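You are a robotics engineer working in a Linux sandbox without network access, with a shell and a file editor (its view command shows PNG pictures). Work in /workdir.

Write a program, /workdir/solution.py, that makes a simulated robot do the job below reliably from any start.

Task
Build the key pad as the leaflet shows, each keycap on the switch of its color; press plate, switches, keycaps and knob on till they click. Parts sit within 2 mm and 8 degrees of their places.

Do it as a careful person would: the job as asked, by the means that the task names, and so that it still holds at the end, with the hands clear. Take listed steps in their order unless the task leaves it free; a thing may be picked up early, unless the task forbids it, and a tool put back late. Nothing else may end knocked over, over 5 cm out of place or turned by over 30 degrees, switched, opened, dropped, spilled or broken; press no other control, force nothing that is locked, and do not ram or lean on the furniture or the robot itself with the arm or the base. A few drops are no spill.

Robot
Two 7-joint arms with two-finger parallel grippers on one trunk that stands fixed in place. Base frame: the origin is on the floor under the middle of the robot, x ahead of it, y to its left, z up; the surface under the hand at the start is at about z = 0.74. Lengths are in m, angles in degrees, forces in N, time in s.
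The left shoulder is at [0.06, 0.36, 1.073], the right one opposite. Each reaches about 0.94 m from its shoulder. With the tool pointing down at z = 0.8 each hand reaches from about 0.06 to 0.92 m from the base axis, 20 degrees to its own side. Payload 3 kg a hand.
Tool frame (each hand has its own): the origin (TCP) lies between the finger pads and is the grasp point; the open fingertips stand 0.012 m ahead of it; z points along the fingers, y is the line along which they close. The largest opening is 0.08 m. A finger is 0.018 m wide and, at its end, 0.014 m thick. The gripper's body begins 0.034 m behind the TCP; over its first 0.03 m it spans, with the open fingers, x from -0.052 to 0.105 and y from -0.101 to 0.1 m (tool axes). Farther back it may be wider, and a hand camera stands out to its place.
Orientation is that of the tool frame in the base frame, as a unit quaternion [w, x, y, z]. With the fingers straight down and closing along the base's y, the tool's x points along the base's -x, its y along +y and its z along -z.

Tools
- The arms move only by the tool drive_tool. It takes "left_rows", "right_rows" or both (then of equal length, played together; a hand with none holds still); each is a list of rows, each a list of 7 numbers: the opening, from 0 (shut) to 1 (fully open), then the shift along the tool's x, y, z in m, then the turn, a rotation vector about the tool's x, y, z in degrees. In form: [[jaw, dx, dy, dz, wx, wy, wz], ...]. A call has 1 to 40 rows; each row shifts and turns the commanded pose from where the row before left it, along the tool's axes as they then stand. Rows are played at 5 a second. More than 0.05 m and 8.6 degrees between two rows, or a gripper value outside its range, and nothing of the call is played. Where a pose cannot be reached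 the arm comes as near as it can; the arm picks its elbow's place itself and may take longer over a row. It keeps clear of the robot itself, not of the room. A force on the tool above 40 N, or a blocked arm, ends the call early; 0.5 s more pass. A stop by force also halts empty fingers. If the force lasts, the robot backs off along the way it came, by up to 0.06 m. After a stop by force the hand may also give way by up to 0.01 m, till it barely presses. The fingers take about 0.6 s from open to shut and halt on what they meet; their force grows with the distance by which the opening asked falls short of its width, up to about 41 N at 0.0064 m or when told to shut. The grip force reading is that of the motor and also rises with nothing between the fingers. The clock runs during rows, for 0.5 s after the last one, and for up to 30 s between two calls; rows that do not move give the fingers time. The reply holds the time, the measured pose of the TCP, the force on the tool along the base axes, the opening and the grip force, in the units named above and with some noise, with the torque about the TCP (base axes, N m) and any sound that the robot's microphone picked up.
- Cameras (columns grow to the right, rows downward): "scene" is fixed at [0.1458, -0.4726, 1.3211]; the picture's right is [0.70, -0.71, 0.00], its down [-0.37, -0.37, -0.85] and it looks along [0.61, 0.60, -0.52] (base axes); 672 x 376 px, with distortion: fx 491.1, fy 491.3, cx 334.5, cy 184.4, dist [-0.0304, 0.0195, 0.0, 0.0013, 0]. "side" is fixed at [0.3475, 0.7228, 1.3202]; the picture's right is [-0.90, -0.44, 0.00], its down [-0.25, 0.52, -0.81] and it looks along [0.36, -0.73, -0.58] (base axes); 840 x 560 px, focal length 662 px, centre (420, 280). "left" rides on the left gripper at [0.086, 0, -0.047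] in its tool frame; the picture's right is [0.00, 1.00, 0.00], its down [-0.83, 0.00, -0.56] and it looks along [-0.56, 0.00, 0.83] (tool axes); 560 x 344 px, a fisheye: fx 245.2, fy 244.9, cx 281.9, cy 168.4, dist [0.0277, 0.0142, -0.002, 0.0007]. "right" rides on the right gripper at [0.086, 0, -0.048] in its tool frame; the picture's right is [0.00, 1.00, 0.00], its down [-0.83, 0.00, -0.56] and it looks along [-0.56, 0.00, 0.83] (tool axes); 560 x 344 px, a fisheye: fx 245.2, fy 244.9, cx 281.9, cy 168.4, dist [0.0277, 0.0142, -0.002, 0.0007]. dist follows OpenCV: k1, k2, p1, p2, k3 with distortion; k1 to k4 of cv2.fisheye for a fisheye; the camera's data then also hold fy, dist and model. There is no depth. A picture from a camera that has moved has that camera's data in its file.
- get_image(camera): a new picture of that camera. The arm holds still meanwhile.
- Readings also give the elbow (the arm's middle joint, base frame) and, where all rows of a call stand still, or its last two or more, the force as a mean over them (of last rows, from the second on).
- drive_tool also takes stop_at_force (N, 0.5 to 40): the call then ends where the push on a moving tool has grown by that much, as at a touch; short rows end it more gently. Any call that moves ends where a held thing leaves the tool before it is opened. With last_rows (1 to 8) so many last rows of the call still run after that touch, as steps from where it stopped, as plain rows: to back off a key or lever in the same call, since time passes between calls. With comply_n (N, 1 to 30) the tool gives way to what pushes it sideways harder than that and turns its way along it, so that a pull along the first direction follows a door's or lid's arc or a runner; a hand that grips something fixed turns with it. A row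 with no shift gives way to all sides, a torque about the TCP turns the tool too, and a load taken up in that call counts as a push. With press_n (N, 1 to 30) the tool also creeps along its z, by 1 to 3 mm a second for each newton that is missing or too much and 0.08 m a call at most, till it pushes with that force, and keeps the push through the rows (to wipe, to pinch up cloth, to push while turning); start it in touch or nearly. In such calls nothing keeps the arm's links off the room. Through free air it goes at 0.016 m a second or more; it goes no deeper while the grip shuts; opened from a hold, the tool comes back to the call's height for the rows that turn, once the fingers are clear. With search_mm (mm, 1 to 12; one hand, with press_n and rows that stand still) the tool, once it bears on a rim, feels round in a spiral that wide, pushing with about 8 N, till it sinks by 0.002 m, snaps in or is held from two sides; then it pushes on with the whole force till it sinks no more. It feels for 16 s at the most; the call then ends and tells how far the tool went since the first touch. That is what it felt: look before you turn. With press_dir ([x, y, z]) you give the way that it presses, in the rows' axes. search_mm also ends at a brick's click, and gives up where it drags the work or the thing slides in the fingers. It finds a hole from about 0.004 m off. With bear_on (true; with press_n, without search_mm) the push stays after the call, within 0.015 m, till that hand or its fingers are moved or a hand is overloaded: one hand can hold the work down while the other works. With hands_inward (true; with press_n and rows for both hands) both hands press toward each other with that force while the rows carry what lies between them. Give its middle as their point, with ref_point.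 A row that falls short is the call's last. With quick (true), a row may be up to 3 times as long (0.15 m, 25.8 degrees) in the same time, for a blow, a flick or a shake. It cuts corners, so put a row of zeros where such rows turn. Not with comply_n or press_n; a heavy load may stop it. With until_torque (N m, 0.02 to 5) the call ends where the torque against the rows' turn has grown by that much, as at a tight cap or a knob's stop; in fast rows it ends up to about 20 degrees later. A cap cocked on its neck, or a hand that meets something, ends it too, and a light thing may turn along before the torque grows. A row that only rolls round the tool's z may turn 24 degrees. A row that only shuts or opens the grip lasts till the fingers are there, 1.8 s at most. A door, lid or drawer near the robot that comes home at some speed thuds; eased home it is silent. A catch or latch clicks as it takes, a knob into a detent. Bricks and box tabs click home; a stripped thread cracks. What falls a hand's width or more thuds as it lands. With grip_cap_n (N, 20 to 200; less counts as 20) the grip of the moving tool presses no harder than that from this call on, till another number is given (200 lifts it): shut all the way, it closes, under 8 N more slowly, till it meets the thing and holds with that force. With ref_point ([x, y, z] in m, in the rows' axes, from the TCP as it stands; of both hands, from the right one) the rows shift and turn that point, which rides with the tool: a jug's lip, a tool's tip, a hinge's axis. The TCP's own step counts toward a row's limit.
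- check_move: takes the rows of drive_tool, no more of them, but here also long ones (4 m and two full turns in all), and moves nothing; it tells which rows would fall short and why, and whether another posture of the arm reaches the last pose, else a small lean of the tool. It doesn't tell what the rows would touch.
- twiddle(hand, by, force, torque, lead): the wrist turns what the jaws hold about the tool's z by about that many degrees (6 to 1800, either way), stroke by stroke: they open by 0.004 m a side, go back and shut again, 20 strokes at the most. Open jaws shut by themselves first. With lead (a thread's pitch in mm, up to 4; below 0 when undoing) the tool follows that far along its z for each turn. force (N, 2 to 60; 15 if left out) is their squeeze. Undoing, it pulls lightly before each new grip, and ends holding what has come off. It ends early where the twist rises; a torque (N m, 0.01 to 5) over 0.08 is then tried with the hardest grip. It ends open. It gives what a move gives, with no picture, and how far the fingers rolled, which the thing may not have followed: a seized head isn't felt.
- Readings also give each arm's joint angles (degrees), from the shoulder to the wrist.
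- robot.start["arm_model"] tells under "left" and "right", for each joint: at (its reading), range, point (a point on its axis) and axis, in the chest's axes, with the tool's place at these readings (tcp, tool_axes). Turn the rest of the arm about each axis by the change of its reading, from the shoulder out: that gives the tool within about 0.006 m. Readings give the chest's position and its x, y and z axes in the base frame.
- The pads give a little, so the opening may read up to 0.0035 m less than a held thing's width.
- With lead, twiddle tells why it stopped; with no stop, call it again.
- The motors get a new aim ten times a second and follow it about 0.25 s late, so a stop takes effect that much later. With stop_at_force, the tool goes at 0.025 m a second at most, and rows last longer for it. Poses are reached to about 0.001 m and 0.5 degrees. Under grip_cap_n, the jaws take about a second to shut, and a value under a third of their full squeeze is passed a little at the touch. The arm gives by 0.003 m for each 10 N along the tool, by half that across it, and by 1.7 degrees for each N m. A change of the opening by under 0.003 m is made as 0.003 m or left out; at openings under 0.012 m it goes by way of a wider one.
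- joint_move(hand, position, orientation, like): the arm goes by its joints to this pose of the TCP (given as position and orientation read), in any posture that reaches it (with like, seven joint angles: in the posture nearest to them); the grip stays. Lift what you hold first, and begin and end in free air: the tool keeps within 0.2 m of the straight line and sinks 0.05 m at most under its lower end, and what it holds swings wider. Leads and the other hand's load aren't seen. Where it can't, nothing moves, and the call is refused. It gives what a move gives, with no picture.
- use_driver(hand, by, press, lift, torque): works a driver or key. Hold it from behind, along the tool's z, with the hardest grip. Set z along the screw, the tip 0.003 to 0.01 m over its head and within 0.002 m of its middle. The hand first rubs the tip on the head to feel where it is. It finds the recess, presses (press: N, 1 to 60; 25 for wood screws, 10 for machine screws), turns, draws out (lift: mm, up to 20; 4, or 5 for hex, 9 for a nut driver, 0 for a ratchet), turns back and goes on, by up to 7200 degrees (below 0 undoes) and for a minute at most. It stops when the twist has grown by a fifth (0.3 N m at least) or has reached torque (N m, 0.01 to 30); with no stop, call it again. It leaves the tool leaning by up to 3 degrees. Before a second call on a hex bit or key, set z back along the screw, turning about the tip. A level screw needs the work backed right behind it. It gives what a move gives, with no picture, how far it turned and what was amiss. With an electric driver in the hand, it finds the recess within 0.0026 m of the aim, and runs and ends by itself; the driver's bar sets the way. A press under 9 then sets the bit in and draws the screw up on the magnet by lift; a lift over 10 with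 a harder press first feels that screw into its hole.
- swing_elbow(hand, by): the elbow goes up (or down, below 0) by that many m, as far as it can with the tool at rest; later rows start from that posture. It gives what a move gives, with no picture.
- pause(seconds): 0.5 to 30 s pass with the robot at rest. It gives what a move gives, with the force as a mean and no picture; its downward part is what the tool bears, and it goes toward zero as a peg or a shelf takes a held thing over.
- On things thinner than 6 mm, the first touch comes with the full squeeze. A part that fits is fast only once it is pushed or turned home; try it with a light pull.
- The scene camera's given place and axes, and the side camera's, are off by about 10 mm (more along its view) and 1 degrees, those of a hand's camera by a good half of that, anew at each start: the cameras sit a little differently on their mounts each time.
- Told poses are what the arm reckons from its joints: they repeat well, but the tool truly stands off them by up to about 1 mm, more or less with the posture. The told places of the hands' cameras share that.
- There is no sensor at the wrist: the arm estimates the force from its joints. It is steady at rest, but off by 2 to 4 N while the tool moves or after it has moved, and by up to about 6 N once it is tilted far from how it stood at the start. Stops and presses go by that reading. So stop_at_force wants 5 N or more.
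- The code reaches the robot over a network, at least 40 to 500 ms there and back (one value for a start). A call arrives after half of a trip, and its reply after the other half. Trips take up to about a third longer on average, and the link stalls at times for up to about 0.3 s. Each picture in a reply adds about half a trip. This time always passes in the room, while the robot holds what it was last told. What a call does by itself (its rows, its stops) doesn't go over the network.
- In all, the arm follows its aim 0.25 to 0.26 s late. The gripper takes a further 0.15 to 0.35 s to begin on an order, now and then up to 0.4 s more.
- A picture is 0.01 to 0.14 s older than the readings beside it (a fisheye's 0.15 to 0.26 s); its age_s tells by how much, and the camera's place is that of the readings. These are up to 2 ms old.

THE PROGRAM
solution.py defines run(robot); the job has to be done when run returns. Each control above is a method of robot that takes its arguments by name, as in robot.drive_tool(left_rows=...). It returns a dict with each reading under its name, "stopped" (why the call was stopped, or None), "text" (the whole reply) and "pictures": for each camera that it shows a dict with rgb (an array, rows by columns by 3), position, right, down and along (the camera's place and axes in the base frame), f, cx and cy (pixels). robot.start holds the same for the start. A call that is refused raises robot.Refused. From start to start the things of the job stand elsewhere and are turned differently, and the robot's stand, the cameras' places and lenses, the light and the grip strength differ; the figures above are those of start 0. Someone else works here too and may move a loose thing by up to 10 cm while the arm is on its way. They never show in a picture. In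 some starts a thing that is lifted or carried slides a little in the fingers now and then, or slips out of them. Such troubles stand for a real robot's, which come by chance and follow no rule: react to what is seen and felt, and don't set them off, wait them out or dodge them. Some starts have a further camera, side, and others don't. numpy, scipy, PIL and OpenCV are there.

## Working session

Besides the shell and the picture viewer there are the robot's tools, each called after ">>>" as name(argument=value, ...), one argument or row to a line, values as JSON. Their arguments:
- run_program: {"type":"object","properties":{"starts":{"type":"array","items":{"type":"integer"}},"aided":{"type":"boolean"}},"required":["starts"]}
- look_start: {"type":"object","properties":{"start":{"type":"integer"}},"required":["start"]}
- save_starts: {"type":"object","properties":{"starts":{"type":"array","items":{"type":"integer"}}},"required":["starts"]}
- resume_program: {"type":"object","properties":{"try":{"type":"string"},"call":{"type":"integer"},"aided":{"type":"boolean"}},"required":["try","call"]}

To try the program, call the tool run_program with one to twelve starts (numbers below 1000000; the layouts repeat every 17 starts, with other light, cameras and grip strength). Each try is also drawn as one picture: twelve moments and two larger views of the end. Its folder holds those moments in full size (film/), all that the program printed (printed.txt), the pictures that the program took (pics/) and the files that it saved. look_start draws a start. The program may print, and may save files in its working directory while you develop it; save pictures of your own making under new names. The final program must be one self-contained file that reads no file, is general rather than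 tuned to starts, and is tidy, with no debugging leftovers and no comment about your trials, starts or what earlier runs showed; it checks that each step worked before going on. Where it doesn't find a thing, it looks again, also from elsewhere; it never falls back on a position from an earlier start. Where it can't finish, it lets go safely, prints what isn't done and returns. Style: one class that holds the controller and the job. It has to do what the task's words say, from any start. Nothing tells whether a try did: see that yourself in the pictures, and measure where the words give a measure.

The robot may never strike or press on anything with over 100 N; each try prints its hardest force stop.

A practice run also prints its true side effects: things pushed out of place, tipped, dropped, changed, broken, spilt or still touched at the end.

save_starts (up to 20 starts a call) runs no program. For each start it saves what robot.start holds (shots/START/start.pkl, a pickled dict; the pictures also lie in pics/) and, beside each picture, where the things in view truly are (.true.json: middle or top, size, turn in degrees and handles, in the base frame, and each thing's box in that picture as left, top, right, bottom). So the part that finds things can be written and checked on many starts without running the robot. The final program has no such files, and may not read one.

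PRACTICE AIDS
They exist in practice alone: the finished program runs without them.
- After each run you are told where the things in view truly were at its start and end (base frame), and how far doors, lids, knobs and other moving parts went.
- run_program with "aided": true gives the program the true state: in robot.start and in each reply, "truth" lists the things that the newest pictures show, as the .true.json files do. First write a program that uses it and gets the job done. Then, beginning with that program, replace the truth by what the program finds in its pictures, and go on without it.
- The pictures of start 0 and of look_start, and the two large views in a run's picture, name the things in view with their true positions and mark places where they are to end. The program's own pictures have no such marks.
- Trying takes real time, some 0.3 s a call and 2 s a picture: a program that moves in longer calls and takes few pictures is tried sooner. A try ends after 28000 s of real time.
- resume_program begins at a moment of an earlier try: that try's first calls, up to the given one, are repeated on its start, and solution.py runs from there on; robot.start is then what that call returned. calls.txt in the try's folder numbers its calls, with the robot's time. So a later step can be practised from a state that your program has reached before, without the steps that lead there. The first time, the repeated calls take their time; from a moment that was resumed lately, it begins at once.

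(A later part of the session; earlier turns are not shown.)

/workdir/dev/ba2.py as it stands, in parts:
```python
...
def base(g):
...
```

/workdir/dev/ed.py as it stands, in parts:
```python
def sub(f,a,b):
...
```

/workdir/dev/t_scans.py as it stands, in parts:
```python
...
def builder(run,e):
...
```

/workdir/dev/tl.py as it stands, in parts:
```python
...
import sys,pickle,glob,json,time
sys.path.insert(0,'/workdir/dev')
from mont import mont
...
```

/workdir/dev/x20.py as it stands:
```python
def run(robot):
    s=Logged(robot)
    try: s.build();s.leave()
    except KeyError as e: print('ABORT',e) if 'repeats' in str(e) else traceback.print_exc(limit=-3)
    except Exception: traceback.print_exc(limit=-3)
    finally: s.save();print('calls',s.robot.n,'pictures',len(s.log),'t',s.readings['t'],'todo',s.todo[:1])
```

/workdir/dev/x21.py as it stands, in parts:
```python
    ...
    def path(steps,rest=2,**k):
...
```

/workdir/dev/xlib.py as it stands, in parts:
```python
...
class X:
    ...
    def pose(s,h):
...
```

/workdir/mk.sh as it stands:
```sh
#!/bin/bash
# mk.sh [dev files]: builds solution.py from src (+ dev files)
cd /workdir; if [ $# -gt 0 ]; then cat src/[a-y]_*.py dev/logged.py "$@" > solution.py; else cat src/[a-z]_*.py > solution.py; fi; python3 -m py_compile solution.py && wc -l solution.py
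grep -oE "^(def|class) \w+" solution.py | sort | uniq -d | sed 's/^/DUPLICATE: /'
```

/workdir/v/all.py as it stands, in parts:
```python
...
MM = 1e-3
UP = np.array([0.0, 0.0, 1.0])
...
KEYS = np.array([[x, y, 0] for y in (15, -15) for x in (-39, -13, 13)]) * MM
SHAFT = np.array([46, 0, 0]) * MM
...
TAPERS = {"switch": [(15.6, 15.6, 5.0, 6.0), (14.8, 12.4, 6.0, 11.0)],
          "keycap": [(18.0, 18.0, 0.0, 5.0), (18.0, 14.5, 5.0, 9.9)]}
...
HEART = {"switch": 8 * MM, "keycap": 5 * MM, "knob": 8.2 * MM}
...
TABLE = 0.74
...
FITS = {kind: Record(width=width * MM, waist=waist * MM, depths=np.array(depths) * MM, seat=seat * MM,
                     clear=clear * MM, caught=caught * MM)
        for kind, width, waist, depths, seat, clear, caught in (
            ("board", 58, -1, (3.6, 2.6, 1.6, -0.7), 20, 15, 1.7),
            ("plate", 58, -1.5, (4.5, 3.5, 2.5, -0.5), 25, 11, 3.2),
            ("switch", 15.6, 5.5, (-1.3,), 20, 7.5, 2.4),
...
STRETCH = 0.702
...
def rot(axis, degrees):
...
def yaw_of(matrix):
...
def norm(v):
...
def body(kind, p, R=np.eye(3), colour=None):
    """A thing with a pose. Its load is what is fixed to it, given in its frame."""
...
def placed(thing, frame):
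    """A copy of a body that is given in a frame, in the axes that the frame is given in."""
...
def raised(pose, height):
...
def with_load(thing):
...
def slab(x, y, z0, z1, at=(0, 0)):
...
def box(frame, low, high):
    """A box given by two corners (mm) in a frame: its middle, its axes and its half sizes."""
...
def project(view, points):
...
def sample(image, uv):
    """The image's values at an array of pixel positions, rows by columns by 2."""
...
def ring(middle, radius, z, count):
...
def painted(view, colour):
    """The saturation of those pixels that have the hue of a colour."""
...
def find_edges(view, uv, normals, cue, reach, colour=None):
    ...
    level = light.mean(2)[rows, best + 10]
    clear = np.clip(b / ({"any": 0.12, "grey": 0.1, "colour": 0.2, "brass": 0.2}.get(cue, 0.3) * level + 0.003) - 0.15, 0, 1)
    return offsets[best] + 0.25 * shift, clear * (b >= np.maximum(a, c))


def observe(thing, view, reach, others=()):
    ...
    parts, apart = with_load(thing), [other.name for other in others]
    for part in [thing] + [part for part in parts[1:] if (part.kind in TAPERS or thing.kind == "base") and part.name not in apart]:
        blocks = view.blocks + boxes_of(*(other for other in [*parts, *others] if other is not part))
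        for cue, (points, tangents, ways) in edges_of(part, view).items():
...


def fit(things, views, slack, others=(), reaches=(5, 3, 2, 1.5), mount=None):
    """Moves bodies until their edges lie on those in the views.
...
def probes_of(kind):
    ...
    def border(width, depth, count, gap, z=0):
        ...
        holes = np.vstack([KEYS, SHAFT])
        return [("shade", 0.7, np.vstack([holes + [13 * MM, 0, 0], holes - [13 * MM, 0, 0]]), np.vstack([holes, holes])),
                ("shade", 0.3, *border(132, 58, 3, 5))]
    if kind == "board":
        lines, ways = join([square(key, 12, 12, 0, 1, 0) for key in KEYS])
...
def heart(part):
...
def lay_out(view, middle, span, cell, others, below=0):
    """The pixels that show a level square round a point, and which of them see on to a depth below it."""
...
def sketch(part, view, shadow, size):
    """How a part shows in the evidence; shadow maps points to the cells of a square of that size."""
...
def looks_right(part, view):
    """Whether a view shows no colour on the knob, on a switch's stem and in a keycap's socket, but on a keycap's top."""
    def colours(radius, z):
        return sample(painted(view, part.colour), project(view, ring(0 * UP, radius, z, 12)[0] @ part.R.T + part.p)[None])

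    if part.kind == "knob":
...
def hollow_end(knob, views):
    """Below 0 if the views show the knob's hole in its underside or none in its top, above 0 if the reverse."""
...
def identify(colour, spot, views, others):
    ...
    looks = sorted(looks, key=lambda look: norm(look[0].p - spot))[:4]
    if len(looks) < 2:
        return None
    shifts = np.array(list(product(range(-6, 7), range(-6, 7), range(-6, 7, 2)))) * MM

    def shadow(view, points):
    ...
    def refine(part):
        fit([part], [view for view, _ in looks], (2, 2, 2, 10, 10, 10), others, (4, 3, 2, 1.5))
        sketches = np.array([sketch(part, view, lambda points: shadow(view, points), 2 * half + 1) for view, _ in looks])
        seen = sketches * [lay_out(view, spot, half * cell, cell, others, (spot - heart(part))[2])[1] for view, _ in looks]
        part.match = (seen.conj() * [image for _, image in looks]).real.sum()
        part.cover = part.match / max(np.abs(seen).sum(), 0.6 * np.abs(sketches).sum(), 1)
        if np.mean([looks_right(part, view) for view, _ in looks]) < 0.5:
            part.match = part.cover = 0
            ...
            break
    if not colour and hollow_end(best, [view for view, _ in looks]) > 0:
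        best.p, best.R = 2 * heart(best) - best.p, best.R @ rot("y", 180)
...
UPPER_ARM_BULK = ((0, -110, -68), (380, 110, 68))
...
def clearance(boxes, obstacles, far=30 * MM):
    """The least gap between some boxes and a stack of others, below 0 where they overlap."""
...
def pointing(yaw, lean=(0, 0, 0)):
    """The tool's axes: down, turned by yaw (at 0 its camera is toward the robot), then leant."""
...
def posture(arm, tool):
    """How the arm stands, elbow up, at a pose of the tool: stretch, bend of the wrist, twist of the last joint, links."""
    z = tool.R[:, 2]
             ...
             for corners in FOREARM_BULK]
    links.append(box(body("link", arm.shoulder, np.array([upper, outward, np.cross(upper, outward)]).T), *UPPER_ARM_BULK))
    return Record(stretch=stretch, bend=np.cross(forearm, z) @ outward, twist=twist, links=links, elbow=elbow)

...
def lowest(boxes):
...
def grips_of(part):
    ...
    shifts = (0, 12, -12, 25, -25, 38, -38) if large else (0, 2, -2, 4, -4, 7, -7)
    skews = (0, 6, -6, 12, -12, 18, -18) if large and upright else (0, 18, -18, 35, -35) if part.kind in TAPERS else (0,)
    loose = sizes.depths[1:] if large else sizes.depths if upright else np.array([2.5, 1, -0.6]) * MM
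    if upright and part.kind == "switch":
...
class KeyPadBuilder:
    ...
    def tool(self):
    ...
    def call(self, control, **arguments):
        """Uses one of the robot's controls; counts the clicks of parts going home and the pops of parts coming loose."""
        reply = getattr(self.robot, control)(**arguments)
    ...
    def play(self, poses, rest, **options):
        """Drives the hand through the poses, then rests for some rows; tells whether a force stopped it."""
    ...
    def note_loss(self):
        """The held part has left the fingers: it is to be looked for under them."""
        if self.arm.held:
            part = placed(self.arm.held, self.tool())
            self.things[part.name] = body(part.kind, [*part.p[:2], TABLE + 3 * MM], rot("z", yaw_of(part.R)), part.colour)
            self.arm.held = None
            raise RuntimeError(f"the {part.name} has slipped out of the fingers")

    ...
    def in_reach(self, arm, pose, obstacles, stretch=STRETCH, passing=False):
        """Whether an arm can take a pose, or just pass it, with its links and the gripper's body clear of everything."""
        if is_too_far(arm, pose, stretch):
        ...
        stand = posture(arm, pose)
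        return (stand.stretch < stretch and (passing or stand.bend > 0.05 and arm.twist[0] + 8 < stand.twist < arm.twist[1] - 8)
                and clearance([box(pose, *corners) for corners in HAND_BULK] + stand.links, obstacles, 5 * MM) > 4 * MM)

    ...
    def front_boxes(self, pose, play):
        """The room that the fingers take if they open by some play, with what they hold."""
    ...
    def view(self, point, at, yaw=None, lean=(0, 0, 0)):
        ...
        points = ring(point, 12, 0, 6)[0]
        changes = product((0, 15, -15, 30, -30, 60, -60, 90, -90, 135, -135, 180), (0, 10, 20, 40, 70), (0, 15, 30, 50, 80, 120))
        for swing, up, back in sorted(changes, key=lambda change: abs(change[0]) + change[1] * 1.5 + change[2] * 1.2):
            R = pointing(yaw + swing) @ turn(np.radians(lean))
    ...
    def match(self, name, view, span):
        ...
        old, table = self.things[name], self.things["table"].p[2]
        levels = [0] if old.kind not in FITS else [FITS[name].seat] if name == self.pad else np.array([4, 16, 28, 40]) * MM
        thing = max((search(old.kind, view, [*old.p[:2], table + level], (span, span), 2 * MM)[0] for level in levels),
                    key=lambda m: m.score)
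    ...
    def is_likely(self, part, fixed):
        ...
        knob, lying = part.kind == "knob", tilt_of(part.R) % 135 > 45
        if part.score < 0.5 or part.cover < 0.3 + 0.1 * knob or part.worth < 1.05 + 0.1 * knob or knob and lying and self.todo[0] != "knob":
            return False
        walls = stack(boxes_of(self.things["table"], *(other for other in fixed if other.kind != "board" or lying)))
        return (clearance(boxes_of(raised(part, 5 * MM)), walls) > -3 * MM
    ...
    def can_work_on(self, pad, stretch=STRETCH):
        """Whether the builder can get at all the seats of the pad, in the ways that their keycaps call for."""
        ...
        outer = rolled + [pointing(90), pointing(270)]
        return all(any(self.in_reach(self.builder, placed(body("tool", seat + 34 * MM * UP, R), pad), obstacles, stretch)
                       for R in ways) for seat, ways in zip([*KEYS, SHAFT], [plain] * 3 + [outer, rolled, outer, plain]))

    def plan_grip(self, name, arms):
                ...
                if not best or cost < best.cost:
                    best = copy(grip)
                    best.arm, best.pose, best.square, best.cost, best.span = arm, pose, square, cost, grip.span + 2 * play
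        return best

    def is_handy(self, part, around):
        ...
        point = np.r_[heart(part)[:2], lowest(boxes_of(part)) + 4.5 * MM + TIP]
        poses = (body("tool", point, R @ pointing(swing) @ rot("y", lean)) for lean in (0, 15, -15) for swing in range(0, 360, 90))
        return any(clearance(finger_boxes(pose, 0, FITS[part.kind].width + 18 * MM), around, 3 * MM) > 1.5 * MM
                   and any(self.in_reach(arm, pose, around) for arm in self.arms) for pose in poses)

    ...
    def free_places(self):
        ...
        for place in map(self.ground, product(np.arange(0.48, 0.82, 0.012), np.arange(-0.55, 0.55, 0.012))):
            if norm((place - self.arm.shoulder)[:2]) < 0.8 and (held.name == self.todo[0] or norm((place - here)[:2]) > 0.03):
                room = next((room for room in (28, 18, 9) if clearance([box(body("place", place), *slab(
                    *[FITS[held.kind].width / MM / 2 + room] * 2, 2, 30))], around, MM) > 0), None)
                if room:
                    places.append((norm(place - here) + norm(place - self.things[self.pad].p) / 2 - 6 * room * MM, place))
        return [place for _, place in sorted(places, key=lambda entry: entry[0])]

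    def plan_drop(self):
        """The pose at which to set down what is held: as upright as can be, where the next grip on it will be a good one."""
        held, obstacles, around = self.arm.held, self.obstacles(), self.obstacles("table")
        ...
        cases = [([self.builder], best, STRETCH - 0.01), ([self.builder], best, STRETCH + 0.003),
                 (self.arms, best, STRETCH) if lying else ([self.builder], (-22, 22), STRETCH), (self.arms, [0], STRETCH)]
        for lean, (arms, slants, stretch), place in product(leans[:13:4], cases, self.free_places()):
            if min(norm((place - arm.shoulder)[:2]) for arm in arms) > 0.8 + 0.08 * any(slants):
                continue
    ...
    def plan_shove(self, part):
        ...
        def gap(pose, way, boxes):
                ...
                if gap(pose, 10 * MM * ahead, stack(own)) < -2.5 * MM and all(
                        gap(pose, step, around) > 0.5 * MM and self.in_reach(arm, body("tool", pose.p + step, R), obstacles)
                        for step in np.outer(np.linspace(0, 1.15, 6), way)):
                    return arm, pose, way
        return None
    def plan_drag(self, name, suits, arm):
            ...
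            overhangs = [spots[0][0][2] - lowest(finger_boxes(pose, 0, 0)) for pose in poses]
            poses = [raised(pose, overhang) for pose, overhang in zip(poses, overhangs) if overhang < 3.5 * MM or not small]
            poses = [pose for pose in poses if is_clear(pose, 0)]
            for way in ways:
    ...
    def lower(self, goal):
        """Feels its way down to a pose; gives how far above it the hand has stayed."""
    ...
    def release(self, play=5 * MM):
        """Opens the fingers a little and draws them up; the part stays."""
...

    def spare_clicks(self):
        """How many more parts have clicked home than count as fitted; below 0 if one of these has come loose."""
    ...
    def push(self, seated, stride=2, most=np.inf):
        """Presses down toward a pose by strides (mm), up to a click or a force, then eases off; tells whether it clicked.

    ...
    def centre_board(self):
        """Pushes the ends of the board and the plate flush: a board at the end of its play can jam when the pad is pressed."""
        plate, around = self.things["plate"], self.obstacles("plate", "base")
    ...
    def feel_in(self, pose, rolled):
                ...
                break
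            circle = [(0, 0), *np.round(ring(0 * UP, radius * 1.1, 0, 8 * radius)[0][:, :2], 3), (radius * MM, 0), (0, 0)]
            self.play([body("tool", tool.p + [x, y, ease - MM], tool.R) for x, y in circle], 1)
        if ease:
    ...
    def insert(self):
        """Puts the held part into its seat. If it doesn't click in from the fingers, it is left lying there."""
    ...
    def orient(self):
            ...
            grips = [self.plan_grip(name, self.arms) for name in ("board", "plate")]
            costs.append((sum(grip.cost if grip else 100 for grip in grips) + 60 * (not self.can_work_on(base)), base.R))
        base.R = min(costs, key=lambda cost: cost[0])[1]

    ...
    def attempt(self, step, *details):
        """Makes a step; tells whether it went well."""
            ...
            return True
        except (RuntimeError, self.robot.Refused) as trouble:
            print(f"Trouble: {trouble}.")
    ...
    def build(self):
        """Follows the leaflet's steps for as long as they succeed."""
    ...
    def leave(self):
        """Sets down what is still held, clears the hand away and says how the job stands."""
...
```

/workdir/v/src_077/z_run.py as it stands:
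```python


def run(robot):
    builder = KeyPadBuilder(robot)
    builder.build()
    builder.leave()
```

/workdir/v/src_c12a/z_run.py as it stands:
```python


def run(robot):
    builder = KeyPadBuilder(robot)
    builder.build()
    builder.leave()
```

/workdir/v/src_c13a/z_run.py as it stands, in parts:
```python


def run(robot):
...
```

```bash
cd /workdir; cp -r src v/src_084; cat > v/e1.py <<'E'
import sys; sys.path.insert(0,'/workdir/dev')
from ed import *
sub('a','''    clear = np.clip(b / ({"any": 0.12, "grey": 0.1, "colour": 0.2, "brass": 0.2}.get(cue, 0.3) * level + 0.003) - 0.15, 0, 1)
''','''    contrast = {"any": 0.12, "grey": 0.1, "colour": 0.2, "brass": 0.2}.get(cue, 0.3)
    clear = np.clip(b / (contrast * level + 0.003) - 0.15, 0, 1)
''')
sub('a','''    for part in [thing] + [part for part in parts[1:] if (part.kind in TAPERS or thing.kind == "base") and part.name not in apart]:
''','''    marks = [part for part in parts[1:] if (part.kind in TAPERS or thing.kind == "base") and part.name not in apart]
    for part in [thing] + marks:
''')
sub('b','''        return [("shade", 0.7, np.vstack([holes + [13 * MM, 0, 0], holes - [13 * MM, 0, 0]]), np.vstack([holes, holes])),
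                ("shade", 0.3, *border(132, 58, 3, 5))]
''','''        webs = np.vstack([holes + [13 * MM, 0, 0], holes - [13 * MM, 0, 0]])
        return [("shade", 0.7, webs, np.vstack([holes, holes])), ("shade", 0.3, *border(132, 58, 3, 5))]
''')
sub('c','''"""Whether a view shows no colour on the knob, on a switch's stem and in a keycap's socket, but on a keycap's top."""''',
'''"""Whether a view shows colour on a keycap's top, and none in its socket, on a switch's stem or on the knob."""''')
sub('c','''        return sample(painted(view, part.colour), project(view, ring(0 * UP, radius, z, 12)[0] @ part.R.T + part.p)[None])
''','''        uv = project(view, ring(0 * UP, radius, z, 12)[0] @ part.R.T + part.p)
        return sample(painted(view, part.colour), uv[None])
''')
sub('c','''    if len(looks) < 2:
        return None
''','''    if len(looks) < 2:
        return None
    views = [view for view, _ in looks]
''')
sub('c','''        fit([part], [view for view, _ in looks], (2, 2, 2, 10, 10, 10), others, (4, 3, 2, 1.5))
        sketches = np.array([sketch(part, view, lambda points: shadow(view, points), 2 * half + 1) for view, _ in looks])
        seen = sketches * [lay_out(view, spot, half * cell, cell, others, (spot - heart(part))[2])[1] for view, _ in looks]
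''','''        fit([part], views, (2, 2, 2, 10, 10, 10), others, (4, 3, 2, 1.5))
        sketches = np.array([sketch(part, view, lambda points: shadow(view, points), 2 * half + 1) for view in views])
        seen = sketches * [lay_out(view, spot, half * cell, cell, others, (spot - heart(part))[2])[1] for view in views]
''')
sub('c','''looks_right(part, view) for view, _ in looks]''','''looks_right(part, view) for view in views]''')
sub('c','''hollow_end(best, [view for view, _ in looks])''','''hollow_end(best, views)''')
sub('d','''"""How the arm stands, elbow up, at a pose of the tool: stretch, bend of the wrist, twist of the last joint, links."""''',
'''"""How the arm stands, elbow up, at a pose of the tool: stretch, wrist's bend, last joint's twist, links."""''')
sub('d','''    links.append(box(body("link", arm.shoulder, np.array([upper, outward, np.cross(upper, outward)]).T), *UPPER_ARM_BULK))
''','''    upper_arm = body("link", arm.shoulder, np.array([upper, outward, np.cross(upper, outward)]).T)
    links.append(box(upper_arm, *UPPER_ARM_BULK))
''')
sub('d','''    skews = (0, 6, -6, 12, -12, 18, -18) if large and upright else (0, 18, -18, 35, -35) if part.kind in TAPERS else (0,)
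''','''    skews = ((0, 6, -6, 12, -12, 18, -18) if large and upright
             else (0, 18, -18, 35, -35) if part.kind in TAPERS else (0,))
''')
sub('e','''"""Uses one of the robot's controls; counts the clicks of parts going home and the pops of parts coming loose."""''',
'''"""Uses a control of the robot; counts the clicks of parts going home and the pops of parts coming loose."""''')
sub('e','''            self.things[part.name] = body(part.kind, [*part.p[:2], TABLE + 3 * MM], rot("z", yaw_of(part.R)), part.colour)
            self.arm.held = None
''','''            part.p[2], part.R = TABLE + 3 * MM, rot("z", yaw_of(part.R))
            self.things[part.name], self.arm.held = part, None
''')
sub('e','''"""Whether an arm can take a pose, or just pass it, with its links and the gripper's body clear of everything."""''',
'''"""Whether an arm can take a pose, or just pass it, with its links and the gripper's body clear of all."""''')
sub('e','''        return (stand.stretch < stretch and (passing or stand.bend > 0.05 and arm.twist[0] + 8 < stand.twist < arm.twist[1] - 8)
''','''        at_ease = stand.bend > 0.05 and arm.twist[0] + 8 < stand.twist < arm.twist[1] - 8
        return (stand.stretch < stretch and (passing or at_ease)
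''')
sub('f','''        changes = product((0, 15, -15, 30, -30, 60, -60, 90, -90, 135, -135, 180), (0, 10, 20, 40, 70), (0, 15, 30, 50, 80, 120))
''','''        swings = (0, 15, -15, 30, -30, 60, -60, 90, -90, 135, -135, 180)
        changes = product(swings, (0, 10, 20, 40, 70), (0, 15, 30, 50, 80, 120))
''')
sub('f','''        levels = [0] if old.kind not in FITS else [FITS[name].seat] if name == self.pad else np.array([4, 16, 28, 40]) * MM
''','''        levels = ([0] if old.kind not in FITS else [FITS[name].seat] if name == self.pad
                  else np.array([4, 16, 28, 40]) * MM)
''')
sub('f','''        if part.score < 0.5 or part.cover < 0.3 + 0.1 * knob or part.worth < 1.05 + 0.1 * knob or knob and lying and self.todo[0] != "knob":
            return False
''','''        if (part.score < 0.5 or part.cover < 0.3 + 0.1 * knob or part.worth < 1.05 + 0.1 * knob
                or knob and lying and self.todo[0] != "knob"):
            return False
        if any(norm(heart(part) - heart(other)) < 5.5 * MM for other in with_load(self.things[self.pad])
               if other.kind in HEART):
            return False
''')
sub('g','''        return all(any(self.in_reach(self.builder, placed(body("tool", seat + 34 * MM * UP, R), pad), obstacles, stretch)
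                       for R in ways) for seat, ways in zip([*KEYS, SHAFT], [plain] * 3 + [outer, rolled, outer, plain]))
''','''        seats = zip(np.vstack([KEYS, SHAFT]) + 34 * MM * UP, [plain] * 3 + [outer, rolled, outer, plain])
        return all(any(self.in_reach(self.builder, placed(body("tool", seat, R), pad), obstacles, stretch)
                       for R in ways) for seat, ways in seats)
''')
sub('g','''                    best = copy(grip)
                    best.arm, best.pose, best.square, best.cost, best.span = arm, pose, square, cost, grip.span + 2 * play
''','''                    best = copy(grip)
                    best.arm, best.pose, best.square, best.cost = arm, pose, square, cost
                    best.span += 2 * play
''')
sub('g','''        poses = (body("tool", point, R @ pointing(swing) @ rot("y", lean)) for lean in (0, 15, -15) for swing in range(0, 360, 90))
''','''        poses = (body("tool", point, R @ pointing(swing) @ rot("y", lean))
                 for lean in (0, 15, -15) for swing in range(0, 360, 90))
''')
sub('g','''            if norm((place - self.arm.shoulder)[:2]) < 0.8 and (held.name == self.todo[0] or norm((place - here)[:2]) > 0.03):
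                room = next((room for room in (28, 18, 9) if clearance([box(body("place", place), *slab(
                    *[FITS[held.kind].width / MM / 2 + room] * 2, 2, 30))], around, MM) > 0), None)
                if room:
                    places.append((norm(place - here) + norm(place - self.things[self.pad].p) / 2 - 6 * room * MM, place))
''','''            in_the_way = held.name != self.todo[0] and norm((place - here)[:2]) < 0.03
            if in_the_way or norm((place - self.arm.shoulder)[:2]) > 0.8:
                continue
            for room in (28, 18, 9):
                half = FITS[held.kind].width / MM / 2 + room
                if clearance([box(body("place", place), *slab(half, half, 2, 30))], around, MM) > 0:
                    detour = norm(place - here) + norm(place - self.things[self.pad].p) / 2
                    places.append((detour - 6 * room * MM, place))
                    break
''')
sub('g','''"""The pose at which to set down what is held: as upright as can be, where the next grip on it will be a good one."""''',
'''"""The pose at which to set down what is held: as upright as can be, where it is easy to take again."""''')
sub('g','''                 (self.arms, best, STRETCH) if lying else ([self.builder], (-22, 22), STRETCH), (self.arms, [0], STRETCH)]
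''','''                 (self.arms, best, STRETCH) if lying else ([self.builder], (-22, 22), STRETCH),
                 (self.arms, [0], STRETCH)]
''')
sub('g','''                        gap(pose, step, around) > 0.5 * MM and self.in_reach(arm, body("tool", pose.p + step, R), obstacles)
''','''                        gap(pose, step, around) > 0.5 * MM
                        and self.in_reach(arm, body("tool", pose.p + step, R), obstacles)
''')
sub('g','''            poses = [raised(pose, overhang) for pose, overhang in zip(poses, overhangs) if overhang < 3.5 * MM or not small]
''','''            poses = [raised(pose, lift) for pose, lift in zip(poses, overhangs) if lift < 3.5 * MM or not small]
''')
sub('g','''"""Presses down toward a pose by strides (mm), up to a click or a force, then eases off; tells whether it clicked.''',
'''"""Presses toward a pose by strides (mm), up to a click or a force, then eases off; tells whether it clicked.''')
sub('g','''"""Pushes the ends of the board and the plate flush: a board at the end of its play can jam when the pad is pressed."""''',
'''"""Pushes the ends of the board and the plate flush, so that the board lies in the middle of its play."""''')
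sub('g','''            circle = [(0, 0), *np.round(ring(0 * UP, radius * 1.1, 0, 8 * radius)[0][:, :2], 3), (radius * MM, 0), (0, 0)]
''','''            circle = np.round(ring(0 * UP, radius * 1.1, 0, 8 * radius)[0][:, :2], 3)
            circle = [(0, 0), *circle, (radius * MM, 0), (0, 0)]
''')
sub('h','''            costs.append((sum(grip.cost if grip else 100 for grip in grips) + 60 * (not self.can_work_on(base)), base.R))
''','''            cost = sum(grip.cost if grip else 100 for grip in grips) + 60 * (not self.can_work_on(base))
            costs.append((cost, base.R))
''')
sub('h','''except (RuntimeError, self.robot.Refused) as trouble''','''except (RuntimeError, ValueError, self.robot.Refused) as trouble''')
sub('h','''        if self.arm.held:
            self.attempt(self.set_down)
        self.attempt(self.park)
''','''        for step in (self.set_down, self.set_down, self.let_go):
            if self.arm.held:
                self.attempt(step)
        if not self.attempt(self.park):
            self.attempt(self.park)
''')
sub('g','''    def spare_clicks(self):''','''    def let_go(self):
        """Lowers what is held onto whatever lies under it and leaves it there."""
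        self.lower(raised(self.tool(), TABLE - lowest(self.front_boxes(self.tool(), 0))))
        self.release(11 * MM)

    def spare_clicks(self):''')
sub('src/z_run.py','''    builder.build()
    builder.leave()''','''    try:
        builder.build()
    finally:
        builder.leave()''')
E
python3 v/e1.py && ./mk.sh; awk 'length>120{print FILENAME":"FNR": "$0}' src/*.py; cat dev/t_truth.py; cat dev/t_all.py | head -40
```

```text
1999 solution.py
import sys,pickle,glob,numpy as np
from tl import *
for run in sys.argv[1:]:
    logs=sum([pickle.load(open(f,'rb'))['log'] for f in sorted(glob.glob(f'/workdir/runs/{run}/log*.pkl'))],[])
    last=None
    for k,l in enumerate(logs):
        T=l['truth']
        if 'base' not in T or 'board' not in T: continue
        def f(n): return np.array(T[n]['centre'])*1e3
        R=rot('z',T['base']['yaw'])
        s=' '.join('%s %s y%.0f'%(n,((f(n)-f('base'))@R).round(1),wrap(T[n]['yaw']-T['base']['yaw'],180)) for n in('board','plate') if n in T)
        if s!=last and l['pad']=='plate': print(k,l['call'],l['todo'][:1],f('base'),s)
        last=s
"""all layouts: the chain of grips, drops and drags for every small part, from logged states + truth"""
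from t_plan2 import *
import os
def latest(i):
    for run in sorted(os.listdir('/workdir/runs'),reverse=True):
        if 'start' in run and int(run.split('start')[1])%17==i and run[:3] in('033','035','037','041','049') and os.path.exists(f'/workdir/runs/{run}/log00.pkl'): return run
for i in map(int,sys.argv[1:]):
    run=latest(i)
    if not run: print(i,'no log');continue
    L=pickle.load(open(f'/workdir/runs/{run}/log00.pkl','rb'))['log'];k=next(k for k,e in enumerate(L) if len(e['todo'])>1)
    s,e=state(run,k);t0=time.time();out=[];del L
    T={}
    for f in glob.glob(f'/workdir/shots/{i}/pics/*.true.json'):
        j=json.load(open(f))
        for t in (j if isinstance(j,list) else j['things']): b=tbody(t);b.score=1;T[b.name]=b
    for n in s.todo[2:]:
        if n in T: s.things[n]=T[n]
    if not s.can_work_on(s.things['base'],STRETCH+.006):
        s.arm=s.builder;around=s.obstacles('base','table');p=s.plan_drag('base',lambda b:s.can_work_on(b,STRETCH-.01) and clearance(boxes_of(b),around)>.01,s.builder);out.append('BASE %s'%(p and p[1]*1e3))
        if p: s.things['base'].p+=p[1]
    s.note_fitted('board');s.note_fitted('plate')
    def move(n):
        g=s.plan_grip(n,s.arms);s.arm=g.arm;s.arm.held=gripped(s.things.pop(n),g.pose,g.middle);put(s,raised(g.pose,.024),g.width-.0015)
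        try: t1=time.time();pose=s.plan_drop();s.things[n]=placed(s.arm.held,pose);s.things[n].score=1;o.append('%s%.0f'%('B' if g.arm is s.builder else 'H',g.cost)+('(%.0f,%.0f t%.0f %.0fs)'%(*s.things[n].p[:2]*1e3,tilt_of(s.things[n].R),time.time()-t1) if time.time()-t1>4 or tilt_of(s.things[n].R)>3 else '')+('<%s>'%n[:3] if n!=s.todo[0] else ''))
        except RuntimeError: o.append('!NOPLACE');s.things[n]=placed(s.arm.held,g.pose)
        finally: s.arm.held=None
    def drag(n,suits,arm):
        p=s.plan_drag(n,suits,arm)
        if p: s.things[n].p+=p[1];o.append('DRAG%.0f'%(norm(p[1])*1e3))
        return bool(p)
    def shove(n):
        p=s.things[n].kind in HEART and s.plan_shove(s.things[n])
        if p: s.things[n].p+=p[2];o.append('SHOVE%.0f'%(norm(p[2])*1e3))
        return bool(p)
    s.take=move;s.drag=drag;s.shove=shove
    for n in list(s.todo):
        o=[n[:2]+n.split()[-1][0]+':']
        if n not in s.things: out.append(o[0]+'?');s.things[n]=body(n.split()[-1],[0,0,0],colour=n.split()[0]);s.note_fitted(n);continue
        for step in range(6):
            g=s.plan_grip(n,s.arms)
```

```bash
cd /workdir; ./mk.sh dev/x20.py
```

```text
2079 solution.py
```

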